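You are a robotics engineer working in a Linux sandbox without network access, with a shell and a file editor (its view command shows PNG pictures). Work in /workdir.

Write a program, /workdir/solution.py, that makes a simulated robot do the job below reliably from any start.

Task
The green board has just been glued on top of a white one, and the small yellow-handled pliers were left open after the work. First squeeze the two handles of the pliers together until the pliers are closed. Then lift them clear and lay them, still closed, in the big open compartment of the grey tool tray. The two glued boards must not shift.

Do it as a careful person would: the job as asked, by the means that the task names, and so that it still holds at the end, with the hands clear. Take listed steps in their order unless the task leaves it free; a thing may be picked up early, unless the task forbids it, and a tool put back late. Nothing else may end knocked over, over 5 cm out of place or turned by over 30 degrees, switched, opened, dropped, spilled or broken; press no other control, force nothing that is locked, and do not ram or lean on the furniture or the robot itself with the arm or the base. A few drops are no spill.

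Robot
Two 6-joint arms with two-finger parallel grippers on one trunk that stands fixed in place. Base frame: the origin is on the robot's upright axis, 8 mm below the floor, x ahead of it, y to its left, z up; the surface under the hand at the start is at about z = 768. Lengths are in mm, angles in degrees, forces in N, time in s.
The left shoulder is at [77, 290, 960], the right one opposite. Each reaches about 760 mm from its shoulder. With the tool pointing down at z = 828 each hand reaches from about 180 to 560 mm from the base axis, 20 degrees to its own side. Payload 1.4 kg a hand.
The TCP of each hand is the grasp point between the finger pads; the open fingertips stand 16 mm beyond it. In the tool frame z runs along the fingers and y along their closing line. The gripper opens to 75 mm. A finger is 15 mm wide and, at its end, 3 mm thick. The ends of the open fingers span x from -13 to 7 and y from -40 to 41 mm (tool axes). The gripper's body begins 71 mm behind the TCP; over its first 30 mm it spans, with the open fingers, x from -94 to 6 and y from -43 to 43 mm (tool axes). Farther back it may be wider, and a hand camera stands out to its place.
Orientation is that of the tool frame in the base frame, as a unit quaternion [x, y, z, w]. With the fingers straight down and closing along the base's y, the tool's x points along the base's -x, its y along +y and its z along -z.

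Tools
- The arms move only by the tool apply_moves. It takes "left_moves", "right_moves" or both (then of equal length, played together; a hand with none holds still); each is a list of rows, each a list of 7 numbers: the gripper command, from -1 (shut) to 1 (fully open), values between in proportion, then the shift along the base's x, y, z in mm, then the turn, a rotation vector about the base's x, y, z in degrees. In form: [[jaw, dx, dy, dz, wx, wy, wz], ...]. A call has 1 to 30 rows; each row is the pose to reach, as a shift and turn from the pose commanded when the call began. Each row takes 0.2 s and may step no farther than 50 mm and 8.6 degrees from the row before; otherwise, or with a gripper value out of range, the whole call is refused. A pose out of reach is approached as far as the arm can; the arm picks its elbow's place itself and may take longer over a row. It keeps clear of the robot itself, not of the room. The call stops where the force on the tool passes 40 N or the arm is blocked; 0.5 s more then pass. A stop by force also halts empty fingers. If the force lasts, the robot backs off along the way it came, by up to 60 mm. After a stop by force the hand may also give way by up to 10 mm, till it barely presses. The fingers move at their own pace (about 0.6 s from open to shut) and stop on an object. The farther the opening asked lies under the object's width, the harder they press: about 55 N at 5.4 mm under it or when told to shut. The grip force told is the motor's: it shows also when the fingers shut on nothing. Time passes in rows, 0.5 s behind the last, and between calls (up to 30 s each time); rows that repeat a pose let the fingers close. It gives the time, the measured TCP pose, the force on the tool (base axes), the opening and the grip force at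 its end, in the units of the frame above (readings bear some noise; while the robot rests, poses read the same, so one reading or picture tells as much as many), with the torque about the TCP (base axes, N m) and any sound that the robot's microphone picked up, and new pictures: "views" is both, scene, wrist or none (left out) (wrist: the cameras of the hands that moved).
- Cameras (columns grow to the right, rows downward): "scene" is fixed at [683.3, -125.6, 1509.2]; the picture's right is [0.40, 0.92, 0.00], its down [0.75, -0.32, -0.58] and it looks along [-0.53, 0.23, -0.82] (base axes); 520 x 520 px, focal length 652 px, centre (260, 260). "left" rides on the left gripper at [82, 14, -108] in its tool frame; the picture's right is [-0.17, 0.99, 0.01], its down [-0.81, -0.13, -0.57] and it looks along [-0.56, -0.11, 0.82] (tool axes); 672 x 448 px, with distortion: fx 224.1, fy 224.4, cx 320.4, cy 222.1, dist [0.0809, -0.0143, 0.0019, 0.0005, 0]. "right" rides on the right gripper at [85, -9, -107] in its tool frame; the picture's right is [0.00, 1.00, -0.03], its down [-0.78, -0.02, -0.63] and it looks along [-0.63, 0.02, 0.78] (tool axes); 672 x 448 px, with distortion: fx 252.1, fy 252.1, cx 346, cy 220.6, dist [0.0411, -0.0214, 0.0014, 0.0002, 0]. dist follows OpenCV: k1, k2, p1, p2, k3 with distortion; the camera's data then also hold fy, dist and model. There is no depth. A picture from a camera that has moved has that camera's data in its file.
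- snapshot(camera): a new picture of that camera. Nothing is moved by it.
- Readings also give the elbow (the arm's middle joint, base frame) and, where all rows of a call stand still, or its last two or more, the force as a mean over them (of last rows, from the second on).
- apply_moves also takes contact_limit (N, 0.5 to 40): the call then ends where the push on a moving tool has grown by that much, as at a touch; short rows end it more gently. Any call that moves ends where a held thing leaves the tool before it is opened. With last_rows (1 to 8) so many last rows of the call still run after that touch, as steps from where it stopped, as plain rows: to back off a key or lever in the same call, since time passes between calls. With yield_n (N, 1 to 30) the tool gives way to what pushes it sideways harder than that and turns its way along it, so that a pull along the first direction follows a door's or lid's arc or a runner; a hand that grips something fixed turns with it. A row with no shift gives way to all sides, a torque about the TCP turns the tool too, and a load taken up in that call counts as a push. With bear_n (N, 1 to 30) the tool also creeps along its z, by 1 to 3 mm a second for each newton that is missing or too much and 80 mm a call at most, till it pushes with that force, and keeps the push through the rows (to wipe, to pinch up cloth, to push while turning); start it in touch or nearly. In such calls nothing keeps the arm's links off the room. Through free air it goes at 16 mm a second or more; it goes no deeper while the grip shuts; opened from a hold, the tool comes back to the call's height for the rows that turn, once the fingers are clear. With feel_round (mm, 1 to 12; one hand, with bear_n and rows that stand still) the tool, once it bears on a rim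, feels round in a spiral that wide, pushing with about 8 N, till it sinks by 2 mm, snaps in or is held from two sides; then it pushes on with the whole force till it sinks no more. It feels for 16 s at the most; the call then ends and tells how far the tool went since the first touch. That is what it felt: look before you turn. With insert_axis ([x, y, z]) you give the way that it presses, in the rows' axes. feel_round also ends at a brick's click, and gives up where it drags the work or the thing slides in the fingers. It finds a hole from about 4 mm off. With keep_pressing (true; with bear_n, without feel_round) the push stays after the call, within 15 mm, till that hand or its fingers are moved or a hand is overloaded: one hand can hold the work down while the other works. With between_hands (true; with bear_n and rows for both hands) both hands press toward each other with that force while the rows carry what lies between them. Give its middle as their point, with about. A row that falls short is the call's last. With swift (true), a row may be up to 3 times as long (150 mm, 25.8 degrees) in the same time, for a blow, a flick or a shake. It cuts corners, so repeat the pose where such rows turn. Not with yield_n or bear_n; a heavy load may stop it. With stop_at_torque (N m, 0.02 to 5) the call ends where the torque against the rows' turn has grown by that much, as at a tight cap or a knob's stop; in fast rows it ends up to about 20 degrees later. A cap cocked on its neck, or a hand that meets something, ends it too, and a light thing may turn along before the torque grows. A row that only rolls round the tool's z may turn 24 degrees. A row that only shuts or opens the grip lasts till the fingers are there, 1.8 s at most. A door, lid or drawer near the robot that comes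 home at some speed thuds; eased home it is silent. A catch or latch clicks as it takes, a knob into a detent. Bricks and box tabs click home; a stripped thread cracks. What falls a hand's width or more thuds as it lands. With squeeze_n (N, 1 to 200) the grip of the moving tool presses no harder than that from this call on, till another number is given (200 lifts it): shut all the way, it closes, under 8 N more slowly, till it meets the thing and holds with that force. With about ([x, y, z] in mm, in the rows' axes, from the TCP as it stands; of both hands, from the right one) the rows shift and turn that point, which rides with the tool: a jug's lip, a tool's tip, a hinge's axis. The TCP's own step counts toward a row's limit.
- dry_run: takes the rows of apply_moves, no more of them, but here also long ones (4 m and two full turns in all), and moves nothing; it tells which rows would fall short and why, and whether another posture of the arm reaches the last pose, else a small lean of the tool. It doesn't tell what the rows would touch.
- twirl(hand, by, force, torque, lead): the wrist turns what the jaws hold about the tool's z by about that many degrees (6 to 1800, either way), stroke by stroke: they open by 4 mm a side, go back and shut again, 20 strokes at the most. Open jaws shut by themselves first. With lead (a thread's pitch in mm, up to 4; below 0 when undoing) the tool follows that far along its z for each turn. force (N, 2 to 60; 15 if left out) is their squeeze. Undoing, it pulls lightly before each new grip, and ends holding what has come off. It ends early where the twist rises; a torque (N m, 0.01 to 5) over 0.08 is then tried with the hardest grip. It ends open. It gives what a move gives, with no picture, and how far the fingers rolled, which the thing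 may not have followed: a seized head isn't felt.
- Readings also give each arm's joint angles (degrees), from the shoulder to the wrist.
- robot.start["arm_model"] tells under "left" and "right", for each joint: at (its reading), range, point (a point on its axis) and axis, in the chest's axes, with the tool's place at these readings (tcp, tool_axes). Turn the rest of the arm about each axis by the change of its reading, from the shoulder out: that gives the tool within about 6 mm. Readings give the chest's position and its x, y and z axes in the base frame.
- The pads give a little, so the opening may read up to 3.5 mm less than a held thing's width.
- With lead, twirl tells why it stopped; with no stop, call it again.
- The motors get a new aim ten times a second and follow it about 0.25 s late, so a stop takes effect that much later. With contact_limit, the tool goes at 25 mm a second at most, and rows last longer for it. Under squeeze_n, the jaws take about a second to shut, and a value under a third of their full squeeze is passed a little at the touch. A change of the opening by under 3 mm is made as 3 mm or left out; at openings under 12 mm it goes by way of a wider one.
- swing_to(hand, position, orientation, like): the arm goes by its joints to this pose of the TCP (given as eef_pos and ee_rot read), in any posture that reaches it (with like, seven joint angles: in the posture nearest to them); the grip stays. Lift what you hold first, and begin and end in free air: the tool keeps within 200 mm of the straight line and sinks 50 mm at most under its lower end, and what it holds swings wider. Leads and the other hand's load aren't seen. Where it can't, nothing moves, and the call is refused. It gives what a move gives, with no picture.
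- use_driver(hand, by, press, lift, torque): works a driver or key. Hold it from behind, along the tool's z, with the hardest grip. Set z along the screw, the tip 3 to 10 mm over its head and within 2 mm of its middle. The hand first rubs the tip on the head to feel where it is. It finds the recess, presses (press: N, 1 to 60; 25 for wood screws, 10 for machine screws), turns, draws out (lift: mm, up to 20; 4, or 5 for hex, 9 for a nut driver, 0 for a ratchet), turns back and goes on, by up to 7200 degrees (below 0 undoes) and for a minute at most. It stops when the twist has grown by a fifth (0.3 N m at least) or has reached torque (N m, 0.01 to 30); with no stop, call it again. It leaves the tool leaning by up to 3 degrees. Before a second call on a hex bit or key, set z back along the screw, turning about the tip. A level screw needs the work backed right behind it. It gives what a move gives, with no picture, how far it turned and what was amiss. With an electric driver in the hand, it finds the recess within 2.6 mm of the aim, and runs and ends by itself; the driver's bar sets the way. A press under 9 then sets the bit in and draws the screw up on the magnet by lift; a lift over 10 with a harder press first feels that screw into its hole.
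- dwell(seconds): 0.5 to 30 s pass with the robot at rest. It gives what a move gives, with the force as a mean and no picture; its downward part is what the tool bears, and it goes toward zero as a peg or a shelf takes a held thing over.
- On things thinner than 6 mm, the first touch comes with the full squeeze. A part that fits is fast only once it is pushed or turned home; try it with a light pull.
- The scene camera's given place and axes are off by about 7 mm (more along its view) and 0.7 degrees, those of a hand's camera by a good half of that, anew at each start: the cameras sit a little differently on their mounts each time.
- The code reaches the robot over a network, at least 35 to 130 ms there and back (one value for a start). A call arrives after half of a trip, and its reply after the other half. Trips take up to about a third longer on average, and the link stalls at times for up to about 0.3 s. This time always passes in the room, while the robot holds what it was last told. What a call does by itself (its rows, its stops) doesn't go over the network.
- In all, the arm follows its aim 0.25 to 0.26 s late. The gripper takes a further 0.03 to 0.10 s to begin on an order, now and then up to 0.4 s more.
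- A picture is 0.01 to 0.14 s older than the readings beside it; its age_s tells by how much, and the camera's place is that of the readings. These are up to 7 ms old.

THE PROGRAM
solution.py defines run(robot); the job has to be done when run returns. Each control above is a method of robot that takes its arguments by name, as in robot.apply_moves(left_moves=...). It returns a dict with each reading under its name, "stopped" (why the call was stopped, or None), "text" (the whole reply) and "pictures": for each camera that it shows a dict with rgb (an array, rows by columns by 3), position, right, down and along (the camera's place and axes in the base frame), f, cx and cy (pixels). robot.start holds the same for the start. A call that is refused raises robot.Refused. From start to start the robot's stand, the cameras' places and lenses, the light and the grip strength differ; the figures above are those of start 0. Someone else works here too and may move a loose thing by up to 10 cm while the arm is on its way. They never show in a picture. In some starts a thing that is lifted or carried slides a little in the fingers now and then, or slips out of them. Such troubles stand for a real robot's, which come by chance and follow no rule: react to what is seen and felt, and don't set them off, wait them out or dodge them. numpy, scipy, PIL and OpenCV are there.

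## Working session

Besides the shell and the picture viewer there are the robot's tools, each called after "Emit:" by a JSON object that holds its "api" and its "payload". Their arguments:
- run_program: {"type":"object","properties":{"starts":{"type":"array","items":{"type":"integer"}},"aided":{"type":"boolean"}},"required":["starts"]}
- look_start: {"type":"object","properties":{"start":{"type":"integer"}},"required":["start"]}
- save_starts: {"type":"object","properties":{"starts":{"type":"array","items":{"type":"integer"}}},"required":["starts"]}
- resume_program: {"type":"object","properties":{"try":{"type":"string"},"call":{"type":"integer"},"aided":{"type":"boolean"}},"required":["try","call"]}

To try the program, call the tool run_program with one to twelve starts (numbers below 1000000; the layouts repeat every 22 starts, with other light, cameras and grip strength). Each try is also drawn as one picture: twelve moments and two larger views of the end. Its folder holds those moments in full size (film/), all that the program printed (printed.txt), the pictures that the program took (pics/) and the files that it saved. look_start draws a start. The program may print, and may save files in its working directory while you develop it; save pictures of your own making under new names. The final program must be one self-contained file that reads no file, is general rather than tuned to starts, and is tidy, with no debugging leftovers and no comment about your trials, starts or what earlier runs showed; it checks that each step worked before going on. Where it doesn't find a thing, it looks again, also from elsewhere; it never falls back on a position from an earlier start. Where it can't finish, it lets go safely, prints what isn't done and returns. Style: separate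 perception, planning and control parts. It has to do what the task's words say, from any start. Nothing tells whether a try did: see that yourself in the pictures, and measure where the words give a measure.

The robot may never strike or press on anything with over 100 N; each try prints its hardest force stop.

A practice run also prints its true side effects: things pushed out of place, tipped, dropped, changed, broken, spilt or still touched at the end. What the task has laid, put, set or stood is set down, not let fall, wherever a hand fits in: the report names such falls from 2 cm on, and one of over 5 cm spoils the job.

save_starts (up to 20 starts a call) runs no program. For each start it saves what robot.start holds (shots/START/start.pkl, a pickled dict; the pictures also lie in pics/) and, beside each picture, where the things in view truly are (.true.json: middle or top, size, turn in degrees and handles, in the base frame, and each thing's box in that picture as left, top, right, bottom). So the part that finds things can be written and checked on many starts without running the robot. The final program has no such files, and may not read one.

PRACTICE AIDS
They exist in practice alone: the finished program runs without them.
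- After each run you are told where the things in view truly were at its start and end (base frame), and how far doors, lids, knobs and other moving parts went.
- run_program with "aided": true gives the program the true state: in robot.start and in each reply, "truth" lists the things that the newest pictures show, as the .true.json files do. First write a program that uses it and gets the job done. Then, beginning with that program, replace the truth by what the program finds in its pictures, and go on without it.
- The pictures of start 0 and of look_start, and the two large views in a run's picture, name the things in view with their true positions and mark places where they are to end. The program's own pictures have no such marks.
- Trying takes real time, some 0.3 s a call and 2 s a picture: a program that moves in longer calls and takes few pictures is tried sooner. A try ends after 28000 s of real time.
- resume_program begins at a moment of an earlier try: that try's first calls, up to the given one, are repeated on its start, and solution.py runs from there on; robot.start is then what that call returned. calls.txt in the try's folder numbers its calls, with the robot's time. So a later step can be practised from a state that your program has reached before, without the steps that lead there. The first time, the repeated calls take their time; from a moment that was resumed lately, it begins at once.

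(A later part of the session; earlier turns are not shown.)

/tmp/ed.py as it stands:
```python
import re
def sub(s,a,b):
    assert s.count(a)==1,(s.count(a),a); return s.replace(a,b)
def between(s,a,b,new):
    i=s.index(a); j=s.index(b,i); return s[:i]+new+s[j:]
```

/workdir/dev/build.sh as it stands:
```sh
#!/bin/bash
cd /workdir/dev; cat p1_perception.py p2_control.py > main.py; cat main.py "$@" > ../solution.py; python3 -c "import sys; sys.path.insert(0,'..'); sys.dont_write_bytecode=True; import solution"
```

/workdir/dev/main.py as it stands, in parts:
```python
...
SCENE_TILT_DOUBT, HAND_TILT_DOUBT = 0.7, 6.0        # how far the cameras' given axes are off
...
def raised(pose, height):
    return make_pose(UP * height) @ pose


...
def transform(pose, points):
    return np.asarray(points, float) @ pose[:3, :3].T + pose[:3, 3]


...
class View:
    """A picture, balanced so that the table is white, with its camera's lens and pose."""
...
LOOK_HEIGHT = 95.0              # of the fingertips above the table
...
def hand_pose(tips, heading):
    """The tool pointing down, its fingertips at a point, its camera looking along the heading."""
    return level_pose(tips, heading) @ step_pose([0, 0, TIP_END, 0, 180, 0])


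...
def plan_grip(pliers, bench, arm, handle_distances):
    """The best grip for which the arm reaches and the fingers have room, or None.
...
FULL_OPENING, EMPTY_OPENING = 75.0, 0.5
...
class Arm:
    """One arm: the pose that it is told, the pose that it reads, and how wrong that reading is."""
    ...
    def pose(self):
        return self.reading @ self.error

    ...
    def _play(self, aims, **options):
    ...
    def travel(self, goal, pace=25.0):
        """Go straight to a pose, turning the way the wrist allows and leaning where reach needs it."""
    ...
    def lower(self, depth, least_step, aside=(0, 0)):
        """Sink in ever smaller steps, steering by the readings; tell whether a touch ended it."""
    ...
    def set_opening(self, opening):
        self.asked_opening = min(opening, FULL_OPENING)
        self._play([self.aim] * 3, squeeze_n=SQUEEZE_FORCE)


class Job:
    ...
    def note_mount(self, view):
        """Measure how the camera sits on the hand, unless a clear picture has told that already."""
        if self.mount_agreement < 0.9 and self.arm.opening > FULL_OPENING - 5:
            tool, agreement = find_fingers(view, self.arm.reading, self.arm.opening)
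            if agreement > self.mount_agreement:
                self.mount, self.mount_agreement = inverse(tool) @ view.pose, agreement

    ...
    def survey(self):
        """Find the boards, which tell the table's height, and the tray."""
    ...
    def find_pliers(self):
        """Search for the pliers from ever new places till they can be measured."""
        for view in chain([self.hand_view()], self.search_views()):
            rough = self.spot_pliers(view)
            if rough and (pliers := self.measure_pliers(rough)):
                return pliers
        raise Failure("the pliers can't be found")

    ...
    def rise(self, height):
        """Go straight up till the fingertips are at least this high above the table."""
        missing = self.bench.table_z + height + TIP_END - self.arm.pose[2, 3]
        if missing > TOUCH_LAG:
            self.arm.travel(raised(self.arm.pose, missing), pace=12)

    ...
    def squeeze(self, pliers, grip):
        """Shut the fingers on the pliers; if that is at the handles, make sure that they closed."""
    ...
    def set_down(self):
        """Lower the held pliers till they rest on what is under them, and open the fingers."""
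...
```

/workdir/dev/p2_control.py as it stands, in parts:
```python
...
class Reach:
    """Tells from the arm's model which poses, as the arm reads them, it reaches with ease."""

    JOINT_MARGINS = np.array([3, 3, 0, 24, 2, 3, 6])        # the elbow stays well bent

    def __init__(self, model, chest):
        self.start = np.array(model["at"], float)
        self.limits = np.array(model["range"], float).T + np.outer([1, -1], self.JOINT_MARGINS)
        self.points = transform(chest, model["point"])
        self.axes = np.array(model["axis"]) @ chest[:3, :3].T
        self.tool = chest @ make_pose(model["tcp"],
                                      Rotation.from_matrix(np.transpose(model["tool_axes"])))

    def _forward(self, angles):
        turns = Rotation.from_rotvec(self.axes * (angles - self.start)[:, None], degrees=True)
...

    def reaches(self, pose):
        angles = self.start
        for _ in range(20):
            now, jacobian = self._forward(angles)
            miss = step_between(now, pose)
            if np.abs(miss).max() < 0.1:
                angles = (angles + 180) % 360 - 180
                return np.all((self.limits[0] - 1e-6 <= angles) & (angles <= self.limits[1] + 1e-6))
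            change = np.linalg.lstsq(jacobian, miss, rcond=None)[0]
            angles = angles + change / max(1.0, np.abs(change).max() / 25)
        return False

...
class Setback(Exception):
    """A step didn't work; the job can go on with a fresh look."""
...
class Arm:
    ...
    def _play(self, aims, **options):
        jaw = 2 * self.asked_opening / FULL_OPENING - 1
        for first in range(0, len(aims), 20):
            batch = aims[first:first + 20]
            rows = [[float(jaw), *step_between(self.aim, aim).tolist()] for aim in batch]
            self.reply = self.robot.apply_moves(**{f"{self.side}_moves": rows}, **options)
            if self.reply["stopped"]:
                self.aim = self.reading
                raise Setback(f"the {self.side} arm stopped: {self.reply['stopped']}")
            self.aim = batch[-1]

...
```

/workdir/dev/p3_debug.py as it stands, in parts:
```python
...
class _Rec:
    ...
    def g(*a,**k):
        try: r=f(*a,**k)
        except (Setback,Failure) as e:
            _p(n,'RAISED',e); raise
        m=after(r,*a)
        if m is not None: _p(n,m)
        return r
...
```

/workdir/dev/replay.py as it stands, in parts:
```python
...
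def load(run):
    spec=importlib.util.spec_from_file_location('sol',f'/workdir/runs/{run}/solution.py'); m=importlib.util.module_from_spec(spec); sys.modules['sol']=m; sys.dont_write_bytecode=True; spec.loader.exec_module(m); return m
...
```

```bash
cd /workdir/dev && python3 -c "
import pickle,re,numpy as np
D=pickle.load(open('/workdir/runs/023_start27/dry.pkl','rb'))
last=None
for z,y,h,r in D:
    if (z,y)!=last: print(); print(z,y,end=': '); last=(z,y)
    m=re.search(r'\(row (\d+): ([^;]*)',r['text'])
    print(h,'>',(330-8*(int(m[1])-1),m[2][-9:]) if m else 'ok',end=' | ')
print(); print({re.sub(r'[\d.]+(, )?','',r['text']) for *_,r in D})
"
```

```text
765 -150: -60 > (210, "ot's body") | 0 > (162, "ot's body") | 60 > (218, "ot's body") | 90 > (218, "ot's body") | 120 > (258, "ot's body") | 150 > (266, "ot's body") | 180 > (330, 'shoulder)') | 
765 -50: -60 > (210, "ot's body") | 0 > (162, "ot's body") | 60 > (218, "ot's body") | 90 > (218, "ot's body") | 120 > (258, "ot's body") | 150 > (266, "ot's body") | 180 > (330, 'shoulder)') | 
765 30: -60 > (218, "ot's body") | 0 > (162, "ot's body") | 60 > (218, "ot's body") | 90 > (218, "ot's body") | 120 > (258, "ot's body") | 150 > (266, "ot's body") | 180 > (330, 'shoulder)') | 
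765 100: -60 > (250, 'shoulder)') | 0 > (162, "ot's body") | 60 > (210, "ot's body") | 90 > (218, "ot's body") | 120 > (258, "ot's body") | 150 > (266, "ot's body") | 180 > (250, "ot's body") | 
765 160: -60 > (290, 'shoulder)') | 0 > (330, 's posture') | 60 > (330, 's posture') | 90 > (330, 's posture') | 120 > (330, 's posture') | 150 > (330, 'shoulder)') | 180 > (250, "ot's body") | 
860 -150: -60 > ok | 0 > ok | 60 > ok | 90 > ok | 120 > ok | 150 > ok | 180 > (330, 'shoulder)') | 
860 -50: -60 > (162, 'shoulder)') | 0 > ok | 60 > ok | 90 > ok | 120 > ok | 150 > ok | 180 > (330, 'shoulder)') | 
860 30: -60 > (210, 'shoulder)') | 0 > ok | 60 > ok | 90 > ok | 120 > ok | 150 > ok | 180 > (330, 'shoulder)') | 
860 100: -60 > (250, 'shoulder)') | 0 > ok | 60 > (330, 'shoulder)') | 90 > (330, 'shoulder)') | 120 > ok | 150 > ok | 180 > ok | 
860 160: -60 > (290, 'shoulder)') | 0 > (330, 'shoulder)') | 60 > (330, 'shoulder)') | 90 > (330, 'shoulder)') | 120 > (330, 'shoulder)') | 150 > (330, 'shoulder)') | 180 > (330, 'shoulder)') | 
{'right hand would fall short: row  (row : joint  at its end ( is at the shoulder); short by  mm and  degrees; no clear posture reaches the last pose from here)', "right hand would fall short: row  (row : the arm can't take that pose from this posture; short by  mm and  degrees; no clear posture reaches the last pose from here)", 'every row is in reach', "right hand would fall short: row  (row : the arm would meet the robot's body; short by  mm and  degrees; no clear posture reaches the last pose from here)", 'right hand would fall short: row  (row : joint  at its end ( is at the shoulder); short by  mm and  degrees; another posture of the arm reaches the last pose)', 'right hand would fall short: row  (row : joint  at its end ( is at the shoulder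); short by  mm and  degrees; no clear posture reaches the last pose from here; it does with the tool turned by [] degrees about the base axes)'}
```

View /workdir/runs/021_start27/film.png

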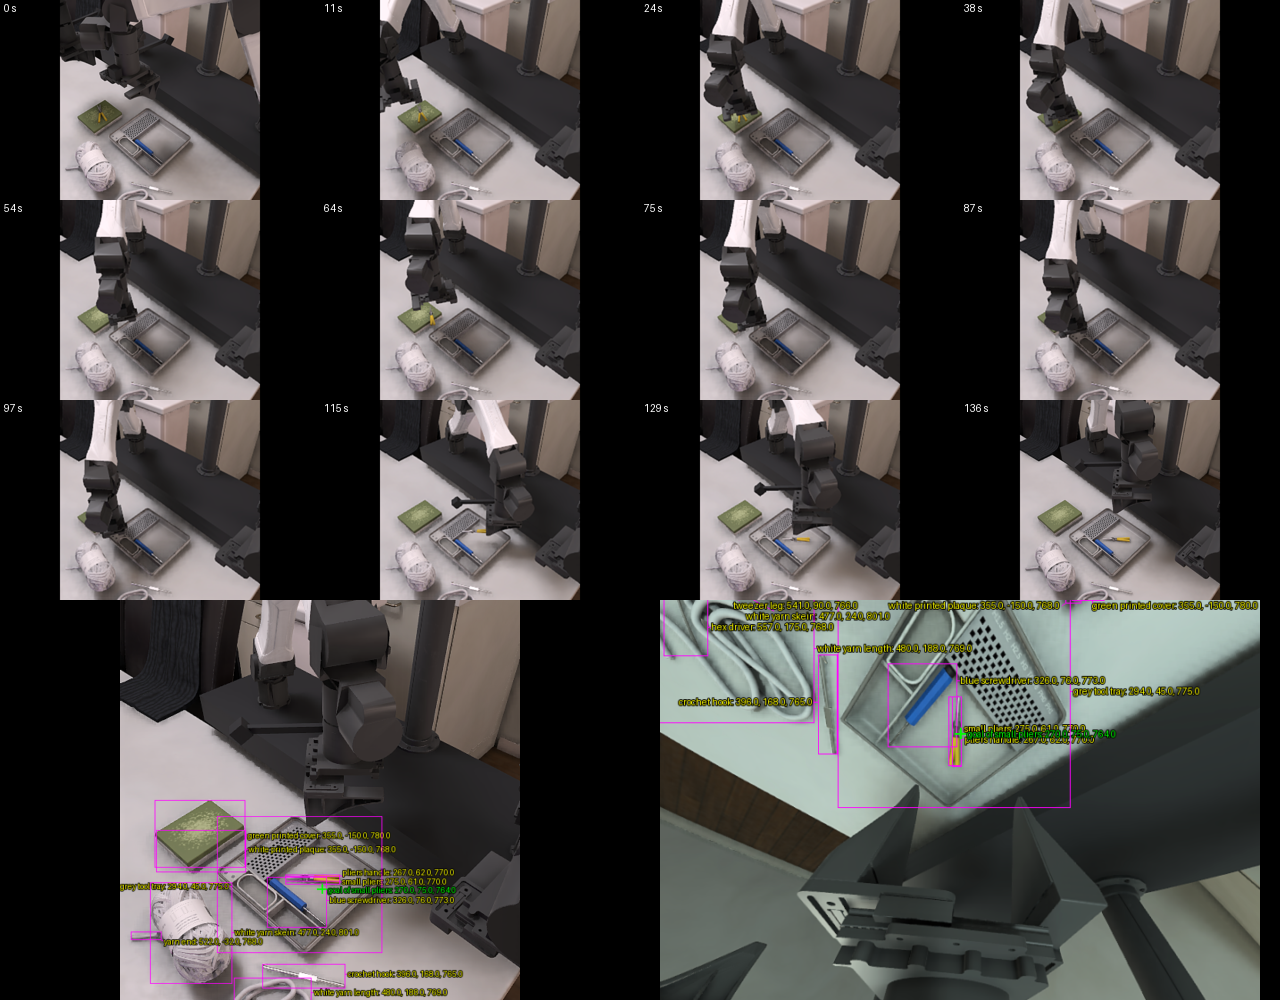

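```bash
cd /workdir/dev && python3 - <<'EOF'
import sys; sys.path.insert(0,'/tmp')
from ed import *
s=open('p2_control.py').read()
s=sub(s,'''    JOINT_MARGINS = np.array([3, 3, 0, 24, 2, 3, 6])        # the elbow stays well bent
''','''    JOINT_MARGINS = np.array([3, 3, 0, 24, 2, 3, 6])        # the elbow stays well bent
    GRIPPER_CORNERS = np.array(list(product((-94, 6), (-62, 62), [-71])))
    DECK_FRONT, DECK_TOP = 172.0, 900.0                     # the robot's own deck, with a margin
''')
s=sub(s,'''    def reaches(self, pose):
        angles = self.start
''','''    def reaches(self, pose):
        x, _, z = transform(pose, self.GRIPPER_CORNERS).T
        if np.any((x < self.DECK_FRONT) & (z < self.DECK_TOP)):
            return False
        angles = self.start
''')
s=sub(s,'''            if self.reply["stopped"]:
                self.aim = self.reading
                raise Setback(f"the {self.side} arm stopped: {self.reply['stopped']}")
''','''            if self.reply["stopped"] or "out of reach" in self.reply["text"]:
                self.aim = self.reading
                raise Setback(f"the arm stopped ({self.reply['stopped'] or 'out of reach'})")
''')
open('p2_control.py','w').write(s)
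EOF
grep -l 'out of reach' /workdir/runs/*/out.txt; ls /workdir/runs/021_start25; grep -h 'left the tool' /workdir/runs/*/out.txt | cut -c1-200 | head -3; grep -c 'left the tool' /workdir/runs/*/out.txt | grep -v ':0'; cat ev.py
```

```text
/workdir/runs/021_start27/out.txt
calls.txt
film
film.png
log.pkl
out.txt
pics
printed.txt
solution.py
[27 41s] REPLY stopped in row 7 (right hand): the held thing left the tool; the commanded pose is now the measured one ['stopped in row 7 (right hand): the held thing left the tool; the commanded pose
[27 41s] carry RAISED the right arm stopped: stopped in row 7 (right hand): the held thing left the tool; the commanded pose is now the measured one
[28 45s] REPLY stopped in row 5 (right hand): the held thing left the tool; the commanded pose is now the measured one ['stopped in row 5 (right hand): the held thing left the tool; the commanded pose
/workdir/runs/012_start39/out.txt:2
/workdir/runs/014_start20/out.txt:2
/workdir/runs/014_start22/out.txt:2
/workdir/runs/021_start24/out.txt:2
/workdir/runs/021_start25/out.txt:2
/workdir/runs/021_start28/out.txt:4
"""pliers' true pose at the events of runs"""
import sys,pickle,glob,re,numpy as np
for run in [g for a in sys.argv[1:] for g in sorted(glob.glob('/workdir/runs/'+a))]:
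    L=pickle.load(open(run+'/log.pkl','rb')); print(run.split('/')[-1])
    def tr(i):
        for t in L[min(i,len(L)-1)][2].get('truth') or []:
            if t['name']=='small pliers': return ' '.join(str(int(x)) for x in [*t['centre'],t['yaw'],t.get('tilt',0)])
    for l in open(run+'/out.txt'):
        m=re.match(r'\[(\d+) (\d+)s\] (.*)',l)
        if m and re.search('plan_grip|plan_pull|squeeze|lift |DROP|carry RAISED t|lay ',l):
            i=int(m[1]); print(' ',i,m[2]+'s',m[3].replace('array','').replace('the right arm stopped: stopped ','')[:52],'|',tr(i),'| o',L[i][2].get('right_opening'))
```

```bash
cd /workdir/dev && cat > slip.py <<'EOF'
import pickle,numpy as np
def run(robot):
    mode=open('/workdir/dev/mode.txt').read().strip()
    best=None
    for rn,rc in (('021_start25',56),('021_start28',27),('021_start24',59),('014_start20',25),('014_start22',24),('021_start28',80)):
        L=pickle.load(open('/workdir/runs/'+rn+'/log.pkl','rb'))
        d=np.abs(np.array(L[rc][2]['right_eef_pos'])-robot.start['right_eef_pos']).max()
        if d<1.5: break
    def show(r):
        t=[t for t in r.get('truth') or [] if t['name']=='small pliers']
        print(r['right_opening'],r['right_grasp_force'],t and [*t[0]['centre'],t[0]['yaw'],t[0].get('tilt',0)],(r['stopped'] or '')[:20])
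    show(robot.apply_moves(right_moves=[[-1,0,0,0,0,0,0]]*3,squeeze_n=float(mode)))
    for n,k,r0 in L[rc+1:rc+6]:
        k={a:b for a,b in k.items() if a!='views'}
        r=getattr(robot,n)(**k); show(r)
        if r['stopped'] or r0['stopped']: break
    show(robot.dwell(seconds=1))
EOF
cp slip.py ../solution.py; echo 4 > mode.txt; python3 ev.py 014_start20 014_start22 021_start24 021_start25 021_start28 012_start39 | grep -v -e plan_ -e DROP -e 'lay ok'
```

```text
014_start20
  25 35s squeeze ok | 385 -117 782 -172 0 | o 13.2
  27 39s lift ok | 382 -119 823 -172 1 | o 13.2
  28 45s carry RAISED in row 5 (right hand): the held thing l | 334 -46 767 122 53 | o 0.0
014_start22
  24 32s squeeze ok | 407 -96 797 -173 1 | o 12.9
  26 36s lift ok | 405 -97 837 -173 1 | o 12.9
  27 43s carry RAISED in row 12 (right hand): the held thing  | 396 14 795 -138 7 | o 0.0
  53 81s squeeze ok | 397 13 795 -140 7 | o 13.7
  55 85s lift ok | 396 12 834 -140 8 | o 13.7
021_start24
  29 45s squeeze ok | 353 -227 780 -179 0 | o 14.1
  31 48s lift ok | 351 -228 823 -179 1 | o 14.1
  59 94s squeeze ok | 345 -217 780 180 1 | o 13.8
  61 98s lift ok | 342 -218 823 180 1 | o 13.8
  62 106s carry RAISED in row 11 (right hand): the held thing  | 307 -95 777 -44 175 | o 0.0
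  90 146s squeeze ok | 307 -95 777 -47 175 | o 12.9
  92 150s lift ok | 305 -97 820 -47 174 | o 12.9
021_start25
  27 43s squeeze ok | 415 -161 792 -178 0 | o 14.1
  29 47s lift ok | 413 -162 832 -178 1 | o 14.1
  56 91s squeeze ok | 405 -148 792 -173 0 | o 14.1
  57 94s lift RAISED in row 11 (right hand): the held thing l | 417 -151 793 -71 179 | o 0.0
  82 132s squeeze ok | 417 -151 793 -71 179 | o 14.7
  84 135s lift ok | 414 -153 830 -71 179 | o 14.7
021_start28
  27 44s squeeze ok | 422 -133 798 -167 0 | o 14.7
  28 48s lift RAISED in row 11 (right hand): the held thing l | 425 -135 798 -175 0 | o 0.0
  52 83s squeeze ok | 425 -135 798 -175 0 | o 14.7
  54 87s lift ok | 422 -137 837 -175 1 | o 14.7
  80 132s squeeze ok | 383 -67 798 -150 1 | o 16.4
  81 134s lift RAISED in row 10 (right hand): the held thing l | 397 -63 798 -51 179 | o 0.0
  103 168s squeeze ok | 396 -63 798 -49 178 | o 16.1
  105 172s lift ok | 393 -65 836 -51 178 | o 16.1
012_start39
  24 32s squeeze ok | 378 -118 788 -171 0 | o 13.3
  27 41s carry RAISED in row 7 (right hand): the held thing l | 367 -39 764 137 0 | o 0.0
```

Emit:
{"api": "resume_program", "payload": {"try": "021_start25", "call": 56, "aided": true}}

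```text
start 25: the program ran to its end; ended at 97 s after 3 calls; force stops 0; side effects: pliers is still touched; pliers arm is still touched; picture: runs/024_start25/film.png
truly, at the start (base frame, mm): small pliers middle [417.0, -161.0, 792.0], turned 175.0 degrees; pliers handle middle [412.0, -150.0, 793.0], turned to -0.0 degrees (shut -16.0, open 3.0); grey tool tray top [365.0, 76.0, 767.0], turned 175.0 degrees; green printed cover middle [417.0, -161.0, 782.0], turned 175.0 degrees; white printed plaque middle [417.0, -161.0, 770.0], turned 175.0 degrees; grey tool tray middle [384.0, 41.0, 777.0], turned 175.0 degrees; blue screwdriver middle [422.0, 68.0, 775.0], turned 175.0 degrees; crochet hook middle [503.0, 148.0, 767.0], turned 175.0 degrees; white yarn skein middle [562.0, -7.0, 803.0], turned -16.0 degrees; white yarn length middle [572.0, 151.0, 771.0]; white printed bracket middle [662.0, -343.0, 786.0], turned 175.0 degrees; tweezer leg middle [636.0, 49.0, 768.0], turned to -0.0 degrees (shut 0.0, open 6.0)
truly, at the end (base frame, mm): small pliers middle [404.0, -145.0, 817.0], turned -178.0 degrees; pliers handle middle [402.0, -137.0, 821.0], turned to -16.0 degrees (shut -16.0, open 3.0); grey tool tray top [365.0, 76.0, 767.0], turned 175.0 degrees; green printed cover middle [417.0, -161.0, 782.0], turned 175.0 degrees; white printed plaque middle [417.0, -161.0, 770.0], turned 175.0 degrees; grey tool tray middle [384.0, 41.0, 777.0], turned 175.0 degrees; blue screwdriver middle [422.0, 68.0, 775.0], turned 175.0 degrees; white yarn skein middle [562.0, -7.0, 803.0], turned -16.0 degrees; yarn end middle [599.0, -69.0, 770.0]; crochet hook middle [503.0, 148.0, 767.0], turned 175.0 degrees; white yarn length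 middle [572.0, 151.0, 771.0]; white printed bracket middle [662.0, -343.0, 786.0], turned 175.0 degrees
truly, parts that move: pliers handle turns from -16 (shut) to 3 (open) degrees: -0 at the start, -16 to -0 on the way, -16 at the end; tweezer leg turns from 0 (shut) to 6 (open) degrees: -0 at the start, -0 to -0 on the way, -0 at the end
15.0 6.7 [405.0, -147.0, 792.0, -173.0, 0] 
15.0 7.1 [404.0, -145.0, 817.0, -178.0, 32] 
15.0 6.9 [404.0, -145.0, 817.0, -178.0, 32]
```

```bash
cd /workdir/dev && python3 - <<'EOF'
s=open('slip.py').read()
s=s.replace("        if r['stopped'] or r0['stopped']: break\n","        if r['stopped'] or r0['stopped']: break\n    for _ in range(4):\n        if r['stopped']: break\n        r=robot.apply_moves(right_moves=[[-1,0,0,4*i,0,0,0] for i in (1,2)]); show(r)\n")
open('slip.py','w').write(s)
EOF
cp slip.py ../solution.py; echo 7.5 > mode.txt
```

```text
(no output)
```

Emit:
{"api": "resume_program", "payload": {"try": "021_start25", "call": 56, "aided": true}}

```text
start 25: the program ran to its end; ended at 100 s after 7 calls; force stops 0; side effects: pliers is still touched; pliers arm is still touched; picture: runs/025_start25/film.png
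truly, at the start (base frame, mm): small pliers middle [417.0, -161.0, 792.0], turned 175.0 degrees; pliers handle middle [412.0, -150.0, 793.0], turned to -0.0 degrees (shut -16.0, open 3.0); grey tool tray top [365.0, 76.0, 767.0], turned 175.0 degrees; green printed cover middle [417.0, -161.0, 782.0], turned 175.0 degrees; white printed plaque middle [417.0, -161.0, 770.0], turned 175.0 degrees; grey tool tray middle [384.0, 41.0, 777.0], turned 175.0 degrees; blue screwdriver middle [422.0, 68.0, 775.0], turned 175.0 degrees; crochet hook middle [503.0, 148.0, 767.0], turned 175.0 degrees; white yarn skein middle [562.0, -7.0, 803.0], turned -16.0 degrees; white yarn length middle [572.0, 151.0, 771.0]; white printed bracket middle [662.0, -343.0, 786.0], turned 175.0 degrees; tweezer leg middle [636.0, 49.0, 768.0], turned to -0.0 degrees (shut 0.0, open 6.0)
truly, at the end (base frame, mm): small pliers middle [406.0, -143.0, 849.0], turned -179.0 degrees; pliers handle middle [404.0, -136.0, 853.0], turned to -16.0 degrees (shut -16.0, open 3.0); grey tool tray top [365.0, 76.0, 767.0], turned 175.0 degrees; green printed cover middle [417.0, -161.0, 782.0], turned 175.0 degrees; white printed plaque middle [417.0, -161.0, 770.0], turned 175.0 degrees; grey tool tray middle [384.0, 41.0, 777.0], turned 175.0 degrees; blue screwdriver middle [422.0, 68.0, 775.0], turned 175.0 degrees; white yarn skein middle [562.0, -7.0, 803.0], turned -16.0 degrees; yarn end middle [599.0, -69.0, 770.0]; black tweezers middle [638.0, 55.0, 770.0], turned 175.0 degrees; crochet hook middle [503.0, 148.0, 767.0], turned 175.0 degrees; white yarn length middle [572.0, 151.0, 771.0]; white printed bracket middle [662.0, -343.0, 786.0], turned 175.0 degrees; hex driver middle [664.0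, 131.0, 769.0], turned 175.0 degrees
truly, parts that move: pliers handle turns from -16 (shut) to 3 (open) degrees: -0 at the start, -16 to -0 on the way, -16 at the end; tweezer leg turns from 0 (shut) to 6 (open) degrees: -0 at the start, -0 to -0 on the way, -0 at the end
14.7 9.0 [405.0, -147.0, 792.0, -173.0, 0] 
14.7 9.3 [404.0, -145.0, 817.0, -178.0, 31] 
14.7 8.9 [405.0, -144.0, 824.0, -179.0, 35] 
14.7 10.0 [405.0, -143.0, 832.0, -179.0, 35] 
14.7 9.2 [406.0, -143.0, 841.0, -179.0, 35] 
14.7 9.0 [406.0, -143.0, 849.0, -179.0, 35] 
14.7 9.0 [406.0, -143.0, 849.0, -179.0, 35]
```

```bash
cd /workdir/dev && python3 -c "import mujoco" 2>&1 | tail -1; cat > com.py <<'EOF'

def _perform(self):
    self.note_mount(View(self.robot.start["pictures"]["right"], HAND_TILT_DOUBT))
    left = Arm(self.robot, "left")
    left.travel(hand_pose([270, 370, left.pose[2, 3]], 0), pace=35)
    self.survey(); arm=self.arm
    def tilt():
        return [(t.get('tilt',0),t['centre'][2]) for t in arm.reply.get('truth') or [] if t['name']=='small pliers']
    for d in (20,12,5):
      try:
        self.rise(LOOK_HEIGHT); arm.set_opening(FULL_OPENING)
        pliers=self.find_pliers(); grip=plan_grip(pliers,self.bench,arm,[d])
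        self.squeeze(pliers,grip); o=[d,arm.opening,tilt()]
        for f in (7,3):
            arm._play([arm.aim]*3,squeeze_n=f)
            arm.travel(raised(arm.pose,30),pace=5); o+=[f,arm.opening,arm.reply['right_grasp_force'],tilt()]
            if f==7: arm.lower(17,1.0)
        print(*o); self.set_down()
      except Setback as e: print(d,e)
Job.perform=_perform
EOF
sed -i 's/lambda r,a,d:f.{d:.1f} {r} lag/lambda r,a,d,*_:f'"'"'{d:.1f} {r} lag/' p3_debug.py; ./build.sh p3_debug.py com.py
```

```text
(no output)
```

Emit:
{"api": "run_program", "payload": {"starts": [3], "aided": true}}

```text
start 3: the program ran to its end; ended at 229 s after 183 calls; force stops 0; side effects: none; picture: runs/026_start3/film.png
truly, at the start (base frame, mm): small pliers middle [417.0, -161.0, 792.0], turned 175.0 degrees; pliers handle middle [412.0, -150.0, 793.0], turned to -0.0 degrees (shut -16.0, open 3.0); grey tool tray top [365.0, 76.0, 767.0], turned 175.0 degrees; green printed cover middle [417.0, -161.0, 782.0], turned 175.0 degrees; white printed plaque middle [417.0, -161.0, 770.0], turned 175.0 degrees; grey tool tray middle [384.0, 41.0, 777.0], turned 175.0 degrees; blue screwdriver middle [422.0, 68.0, 775.0], turned 175.0 degrees; crochet hook middle [503.0, 148.0, 767.0], turned 175.0 degrees; white yarn skein middle [562.0, -7.0, 803.0], turned -16.0 degrees; white yarn length middle [572.0, 151.0, 771.0]; yarn end middle [599.0, -69.0, 770.0]; white printed bracket middle [662.0, -343.0, 786.0], turned 175.0 degrees; tweezer leg middle [636.0, 49.0, 768.0], turned to -0.0 degrees (shut 0.0, open 6.0)
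truly, at the end (base frame, mm): small pliers middle [392.0, -171.0, 792.0], turned -178.0 degrees; pliers handle middle [392.0, -163.0, 793.0], turned to -16.0 degrees (shut -16.0, open 3.0); grey tool tray top [365.0, 76.0, 767.0], turned 175.0 degrees; green printed cover middle [417.0, -161.0, 782.0], turned 175.0 degrees; white printed plaque middle [417.0, -161.0, 770.0], turned 175.0 degrees; grey tool tray middle [384.0, 41.0, 777.0], turned 175.0 degrees; blue screwdriver middle [422.0, 68.0, 775.0], turned 175.0 degrees; white yarn skein middle [562.0, -7.0, 803.0], turned -16.0 degrees; yarn end middle [599.0, -69.0, 770.0]; white printed bracket middle [662.0, -343.0, 786.0], turned 175.0 degrees; tweezer leg middle [636.0, 49.0, 768.0], turned to -0.0 degrees (shut 0.0, open 6.0); crochet hook middle [503.0, 148.0, 767.0], turned 175.0 degrees; white yarn length middle [572.0, 151.0, 771.0]; hex driver middle [664.0, 131.0, 769.0], turned 175.0 degrees
truly, parts that move: pliers handle turns from -16 (shut) to 3 (open) degrees: -0 at the start, -16 to -0 on the way, -16 at the end; tweezer leg turns from 0 (shut) to 6 (open) degrees: -0 at the start, -0 to -0 on the way, -0 at the end
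20 11.0 [(1, 792.0)] 7 11.3 8.6 [(1, 813.0)] 3 11.5 6.8 [(1, 815.0)]
12 9.5 [(0, 792.0)] 7 10.1 9.6 [(1, 813.0)] 3 10.3 7.2 [(2, 818.0)]
5 11.2 [(0, 792.0)] 7 11.5 8.6 [(1, 814.0)] 3 11.9 6.9 [(1, 818.0)]
Done: the pliers lie closed in the tray's big compartment.
```

```bash
cd /workdir/dev && cat > light.py <<'EOF'

GRIP_DISTANCES=(20,26,36,44,52)
_sq=Job.squeeze
def _sq2(j,p,g):
    _sq(j,p,g)
    if g.distance<28 and g.distance>=0:
        j.arm._play([j.arm.aim]*3,squeeze_n=4); j.held_width=j.arm.opening
Job.squeeze=_sq2
EOF
./build.sh p3_debug.py light.py
```

```text
(no output)
```

Emit:
{"api": "run_program", "payload": {"starts": [20,22,24,25,28,39], "aided": true}}

```text
start 20: the program ran to its end; ended at 98 s after 56 calls; force stops 0; side effects: none; picture: runs/027_start20/film.png
truly, at the start (base frame, mm): small pliers middle [387.0, -117.0, 782.0], turned -178.0 degrees; pliers handle middle [381.0, -107.0, 782.0], turned to 0.0 degrees (shut -16.0, open 3.0); grey tool tray top [309.0, 113.0, 756.0], turned -178.0 degrees; green printed cover middle [387.0, -117.0, 772.0], turned -178.0 degrees; white printed plaque middle [387.0, -117.0, 760.0], turned -178.0 degrees; blue screwdriver middle [366.0, 111.0, 765.0], turned -178.0 degrees; grey tool tray middle [332.0, 81.0, 767.0], turned -178.0 degrees; crochet hook middle [439.0, 200.0, 756.0], turned -178.0 degrees; white yarn skein middle [515.0, 53.0, 792.0], turned -9.0 degrees; white yarn length middle [506.0, 211.0, 761.0]; hex driver middle [601.0, 201.0, 759.0], turned -178.0 degrees; white printed bracket middle [651.0, -270.0, 775.0], turned -178.0 degrees
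truly, at the end (base frame, mm): small pliers middle [303.0, 109.0, 762.0], turned 176.0 degrees; pliers handle middle [303.0, 117.0, 762.0], turned to -16.0 degrees (shut -16.0, open 3.0); grey tool tray top [309.0, 113.0, 756.0], turned -178.0 degrees; green printed cover middle [387.0, -117.0, 772.0], turned -178.0 degrees; white printed plaque middle [387.0, -117.0, 760.0], turned -178.0 degrees; blue screwdriver middle [367.0, 111.0, 765.0], turned -178.0 degrees; grey tool tray middle [332.0, 81.0, 767.0], turned -178.0 degrees; crochet hook middle [439.0, 200.0, 756.0], turned -178.0 degrees; white yarn skein middle [515.0, 53.0, 792.0], turned -9.0 degrees; white yarn length middle [506.0, 211.0, 761.0]; hex driver middle [601.0, 201.0, 759.0], turned -178.0 degrees
truly, parts that move: pliers handle turns from -16 (shut) to 3 (open) degrees: 0 at the start, -16 to 0 on the way, -16 at the end; tweezer leg turns from 0 (shut) to 6 (open) degrees: -0 at the start, -0 to -0 on the way, -0 at the end
Done: the pliers lie closed in the tray's big compartment.

start 22: the program ran to its end; ended at 91 s after 53 calls; force stops 0; side effects: none; picture: runs/027_start22/film.png
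truly, at the start (base frame, mm): small pliers middle [409.0, -96.0, 796.0], turned -180.0 degrees; pliers handle middle [403.0, -86.0, 797.0], turned to -0.0 degrees (shut -16.0, open 3.0); grey tool tray top [343.0, 133.0, 771.0], turned -176.0 degrees; green printed cover middle [409.0, -96.0, 786.0], turned -180.0 degrees; white printed plaque middle [409.0, -96.0, 774.0], turned -180.0 degrees; grey tool tray middle [366.0, 104.0, 781.0], turned -176.0 degrees; blue screwdriver middle [392.0, 132.0, 779.0], turned -180.0 degrees; white yarn skein middle [541.0, 71.0, 807.0], turned -11.0 degrees; crochet hook middle [468.0, 220.0, 771.0], turned -180.0 degrees; white yarn length middle [548.0, 243.0, 775.0]
truly, at the end (base frame, mm): small pliers middle [338.0, 135.0, 776.0], turned -113.0 degrees; pliers handle middle [331.0, 138.0, 776.0], turned to -16.0 degrees (shut -16.0, open 3.0); grey tool tray top [343.0, 133.0, 771.0], turned -176.0 degrees; green printed cover middle [409.0, -96.0, 786.0], turned -180.0 degrees; white printed plaque middle [409.0, -96.0, 774.0], turned -180.0 degrees; grey tool tray middle [366.0, 104.0, 781.0], turned -176.0 degrees; blue screwdriver middle [392.0, 132.0, 779.0], turned -180.0 degrees; crochet hook middle [468.0, 220.0, 771.0], turned -180.0 degrees; white yarn skein middle [541.0, 71.0, 807.0], turned -11.0 degrees; white yarn length middle [548.0, 243.0, 775.0]; hex driver middle [630.0, 216.0, 774.0], turned -180.0 degrees
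truly, parts that move: pliers handle turns from -16 (shut) to 3 (open) degrees: -0 at the start, -16 to -0 on the way, -16 at the end; tweezer leg turns from 0 (shut) to 6 (open) degrees: -0 at the start, -0 to -0 on the way, -0 at the end
Done: the pliers lie closed in the tray's big compartment.

start 24: the program ran to its end; ended at 99 s after 55 calls; force stops 0; side effects: none; picture: runs/027_start24/film.png
truly, at the start (base frame, mm): small pliers middle [354.0, -228.0, 780.0], turned 174.0 degrees; pliers handle middle [349.0, -216.0, 781.0], turned to -0.0 degrees (shut -16.0, open 3.0); grey tool tray top [309.0, 2.0, 755.0], turned 179.0 degrees; green printed cover middle [354.0, -228.0, 770.0], turned 174.0 degrees; white printed plaque middle [354.0, -228.0, 758.0], turned 174.0 degrees; grey tool tray middle [331.0, -31.0, 765.0], turned 179.0 degrees; blue screwdriver middle [365.0, 1.0, 763.0], turned 174.0 degrees; white yarn skein middle [504.0, -77.0, 791.0], turned -17.0 degrees; crochet hook middle [448.0, 79.0, 755.0], turned 174.0 degrees; white yarn length middle [518.0, 82.0, 760.0]; yarn end middle [539.0, -140.0, 758.0]; tweezer leg middle [578.0, -23.0, 756.0], turned to -0.0 degrees (shut 0.0, open 6.0); hex driver middle [608.0, 58.0, 757.0], turned 174.0 degrees; white printed bracket middle [595.0, -415.0, 774.0], turned 174.0 degrees
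truly, at the end (base frame, mm): small pliers middle [302.0, -3.0, 760.0], turned 173.0 degrees; pliers handle middle [303.0, 6.0, 761.0], turned to -16.0 degrees (shut -16.0, open 3.0); grey tool tray top [309.0, 2.0, 755.0], turned 179.0 degrees; green printed cover middle [354.0, -228.0, 770.0], turned 174.0 degrees; white printed plaque middle [354.0, -228.0, 758.0], turned 174.0 degrees; blue screwdriver middle [365.0, 1.0, 763.0], turned 174.0 degrees; grey tool tray middle [331.0, -31.0, 765.0], turned 179.0 degrees; crochet hook middle [448.0, 79.0, 755.0], turned 174.0 degrees; white yarn skein middle [504.0, -77.0, 791.0], turned -17.0 degrees; white yarn length middle [518.0, 82.0, 760.0]; tweezer leg middle [578.0, -23.0, 756.0], turned to -0.0 degrees (shut 0.0, open 6.0); hex driver middle [608.0, 58.0, 757.0], turned 174.0 degrees
truly, parts that move: pliers handle turns from -16 (shut) to 3 (open) degrees: -0 at the start, -16 to -0 on the way, -16 at the end; tweezer leg turns from 0 (shut) to 6 (open) degrees: -0 at the start, -0 to -0 on the way, -0 at the end
Done: the pliers lie closed in the tray's big compartment.

start 25: the program ran to its end; ended at 98 s after 60 calls; force stops 0; side effects: none; picture: runs/027_start25/film.png
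truly, at the start (base frame, mm): small pliers middle [417.0, -161.0, 792.0], turned 175.0 degrees; pliers handle middle [412.0, -150.0, 793.0], turned to -0.0 degrees (shut -16.0, open 3.0); grey tool tray top [365.0, 76.0, 767.0], turned 175.0 degrees; green printed cover middle [417.0, -161.0, 782.0], turned 175.0 degrees; white printed plaque middle [417.0, -161.0, 770.0], turned 175.0 degrees; grey tool tray middle [384.0, 41.0, 777.0], turned 175.0 degrees; blue screwdriver middle [422.0, 68.0, 775.0], turned 175.0 degrees; crochet hook middle [503.0, 148.0, 767.0], turned 175.0 degrees; white yarn skein middle [562.0, -7.0, 803.0], turned -16.0 degrees; white yarn length middle [572.0, 151.0, 771.0]; white printed bracket middle [662.0, -343.0, 786.0], turned 175.0 degrees; tweezer leg middle [636.0, 49.0, 768.0], turned to -0.0 degrees (shut 0.0, open 6.0)
truly, at the end (base frame, mm): small pliers middle [360.0, 73.0, 772.0], turned 168.0 degrees; pliers handle middle [362.0, 81.0, 773.0], turned to -16.0 degrees (shut -16.0, open 3.0); grey tool tray top [365.0, 75.0, 767.0], turned 175.0 degrees; green printed cover middle [417.0, -161.0, 782.0], turned 175.0 degrees; white printed plaque middle [417.0, -161.0, 770.0], turned 175.0 degrees; blue screwdriver middle [422.0, 68.0, 775.0], turned 175.0 degrees; grey tool tray middle [384.0, 41.0, 777.0], turned 175.0 degrees; crochet hook middle [503.0, 148.0, 767.0], turned 175.0 degrees; white yarn skein middle [562.0, -7.0, 803.0], turned -16.0 degrees; white yarn length middle [572.0, 151.0, 771.0]; tweezer leg middle [636.0, 49.0, 768.0], turned to -0.0 degrees (shut 0.0, open 6.0); hex driver middle [664.0, 131.0, 769.0], turned 175.0 degrees
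truly, parts that move: pliers handle turns from -16 (shut) to 3 (open) degrees: -0 at the start, -16 to -0 on the way, -16 at the end; tweezer leg turns from 0 (shut) to 6 (open) degrees: -0 at the start, -0 to -0 on the way, -0 at the end
Done: the pliers lie closed in the tray's big compartment.

start 28: the program ran to its end; ended at 96 s after 56 calls; force stops 0; side effects: none; picture: runs/027_start28/film.png
truly, at the start (base frame, mm): small pliers middle [425.0, -133.0, 798.0], turned -175.0 degrees; pliers handle middle [417.0, -122.0, 798.0], turned to -0.0 degrees (shut -16.0, open 3.0); grey tool tray top [333.0, 89.0, 772.0], turned -175.0 degrees; green printed cover middle [425.0, -133.0, 787.0], turned -175.0 degrees; white printed plaque middle [425.0, -133.0, 775.0], turned -175.0 degrees; grey tool tray middle [357.0, 60.0, 781.0], turned -175.0 degrees; blue screwdriver middle [388.0, 91.0, 780.0], turned -175.0 degrees; crochet hook middle [456.0, 186.0, 772.0], turned -175.0 degrees; white yarn skein middle [541.0, 45.0, 808.0], turned -6.0 degrees; white yarn length middle [530.0, 218.0, 776.0]; yarn end middle [588.0, -10.0, 775.0]; tweezer leg middle [604.0, 112.0, 774.0], turned to -0.0 degrees (shut 0.0, open 6.0); black tweezers middle [605.0, 118.0, 775.0], turned -175.0 degrees; hex driver middle [617.0, 198.0, 775.0], turned -175.0 degrees
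truly, at the end (base frame, mm): small pliers middle [329.0, 97.0, 777.0], turned -100.0 degrees; pliers handle middle [320.0, 98.0, 778.0], turned to -16.0 degrees (shut -16.0, open 3.0); grey tool tray top [333.0, 89.0, 772.0], turned -175.0 degrees; green printed cover middle [425.0, -133.0, 787.0], turned -175.0 degrees; white printed plaque middle [425.0, -133.0, 775.0], turned -175.0 degrees; grey tool tray middle [357.0, 60.0, 781.0], turned -175.0 degrees; blue screwdriver middle [388.0, 91.0, 780.0], turned -175.0 degrees; crochet hook middle [456.0, 186.0, 772.0], turned -175.0 degrees; white yarn skein middle [541.0, 45.0, 808.0], turned -6.0 degrees; white yarn length middle [530.0, 218.0, 776.0]; yarn end middle [588.0, -10.0, 775.0]; tweezer leg middle [604.0, 112.0, 774.0], turned to -0.0 degrees (shut 0.0, open 6.0); black tweezers middle [605.0, 118.0, 775.0], turned -175.0 degrees; hex driver middle [617.0, 198.0, 775.0], turned -175.0 degrees
truly, parts that move: pliers handle turns from -16 (shut) to 3 (open) degrees: -0 at the start, -16 to -0 on the way, -16 at the end; tweezer leg turns from 0 (shut) to 6 (open) degrees: -0 at the start, -0 to -0 on the way, -0 at the end
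Done: the pliers lie closed in the tray's big compartment.

start 39: the program ran to its end; ended at 93 s after 56 calls; force stops 0; side effects: none; picture: runs/027_start39/film.png
truly, at the start (base frame, mm): small pliers middle [380.0, -118.0, 788.0], turned -178.0 degrees; pliers handle middle [373.0, -108.0, 788.0], turned to -0.1 degrees (shut -16.0, open 3.0); grey tool tray top [301.0, 111.0, 762.0], turned -178.0 degrees; green printed cover middle [380.0, -118.0, 778.0], turned -178.0 degrees; white printed plaque middle [380.0, -118.0, 766.0], turned -178.0 degrees; grey tool tray middle [324.0, 79.0, 773.0], turned -178.0 degrees; blue screwdriver middle [358.0, 110.0, 771.0], turned -178.0 degrees; white yarn skein middle [507.0, 52.0, 799.0], turned -9.0 degrees; crochet hook middle [430.0, 199.0, 763.0], turned -178.0 degrees; yarn end middle [550.0, -6.0, 766.0]; white printed bracket middle [644.0, -270.0, 781.0], turned -178.0 degrees; white yarn length middle [510.0, 217.0, 767.0]; black tweezers middle [574.0, 122.0, 766.0], turned -178.0 degrees; hex driver middle [592.0, 200.0, 765.0], turned -178.0 degrees
truly, at the end (base frame, mm): small pliers middle [298.0, 113.0, 768.0], turned 176.0 degrees; pliers handle middle [299.0, 121.0, 768.0], turned to -16.0 degrees (shut -16.0, open 3.0); grey tool tray top [301.0, 111.0, 762.0], turned -178.0 degrees; green printed cover middle [380.0, -118.0, 778.0], turned -178.0 degrees; white printed plaque middle [380.0, -118.0, 766.0], turned -178.0 degrees; blue screwdriver middle [358.0, 110.0, 771.0], turned -178.0 degrees; grey tool tray middle [324.0, 79.0, 773.0], turned -178.0 degrees; crochet hook middle [430.0, 199.0, 763.0], turned -178.0 degrees; white yarn skein middle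 [507.0, 52.0, 799.0], turned -9.0 degrees; white yarn length middle [510.0, 217.0, 767.0]; tweezer leg middle [573.0, 116.0, 764.0], turned to -0.0 degrees (shut 0.0, open 6.0); hex driver middle [592.0, 200.0, 765.0], turned -178.0 degrees
truly, parts that move: pliers handle turns from -16 (shut) to 3 (open) degrees: -0.1 at the start, -16 to -0.1 on the way, -16 at the end; tweezer leg turns from 0 (shut) to 6 (open) degrees: -0 at the start, -0 to -0 on the way, -0 at the end
Done: the pliers lie closed in the tray's big compartment.
```

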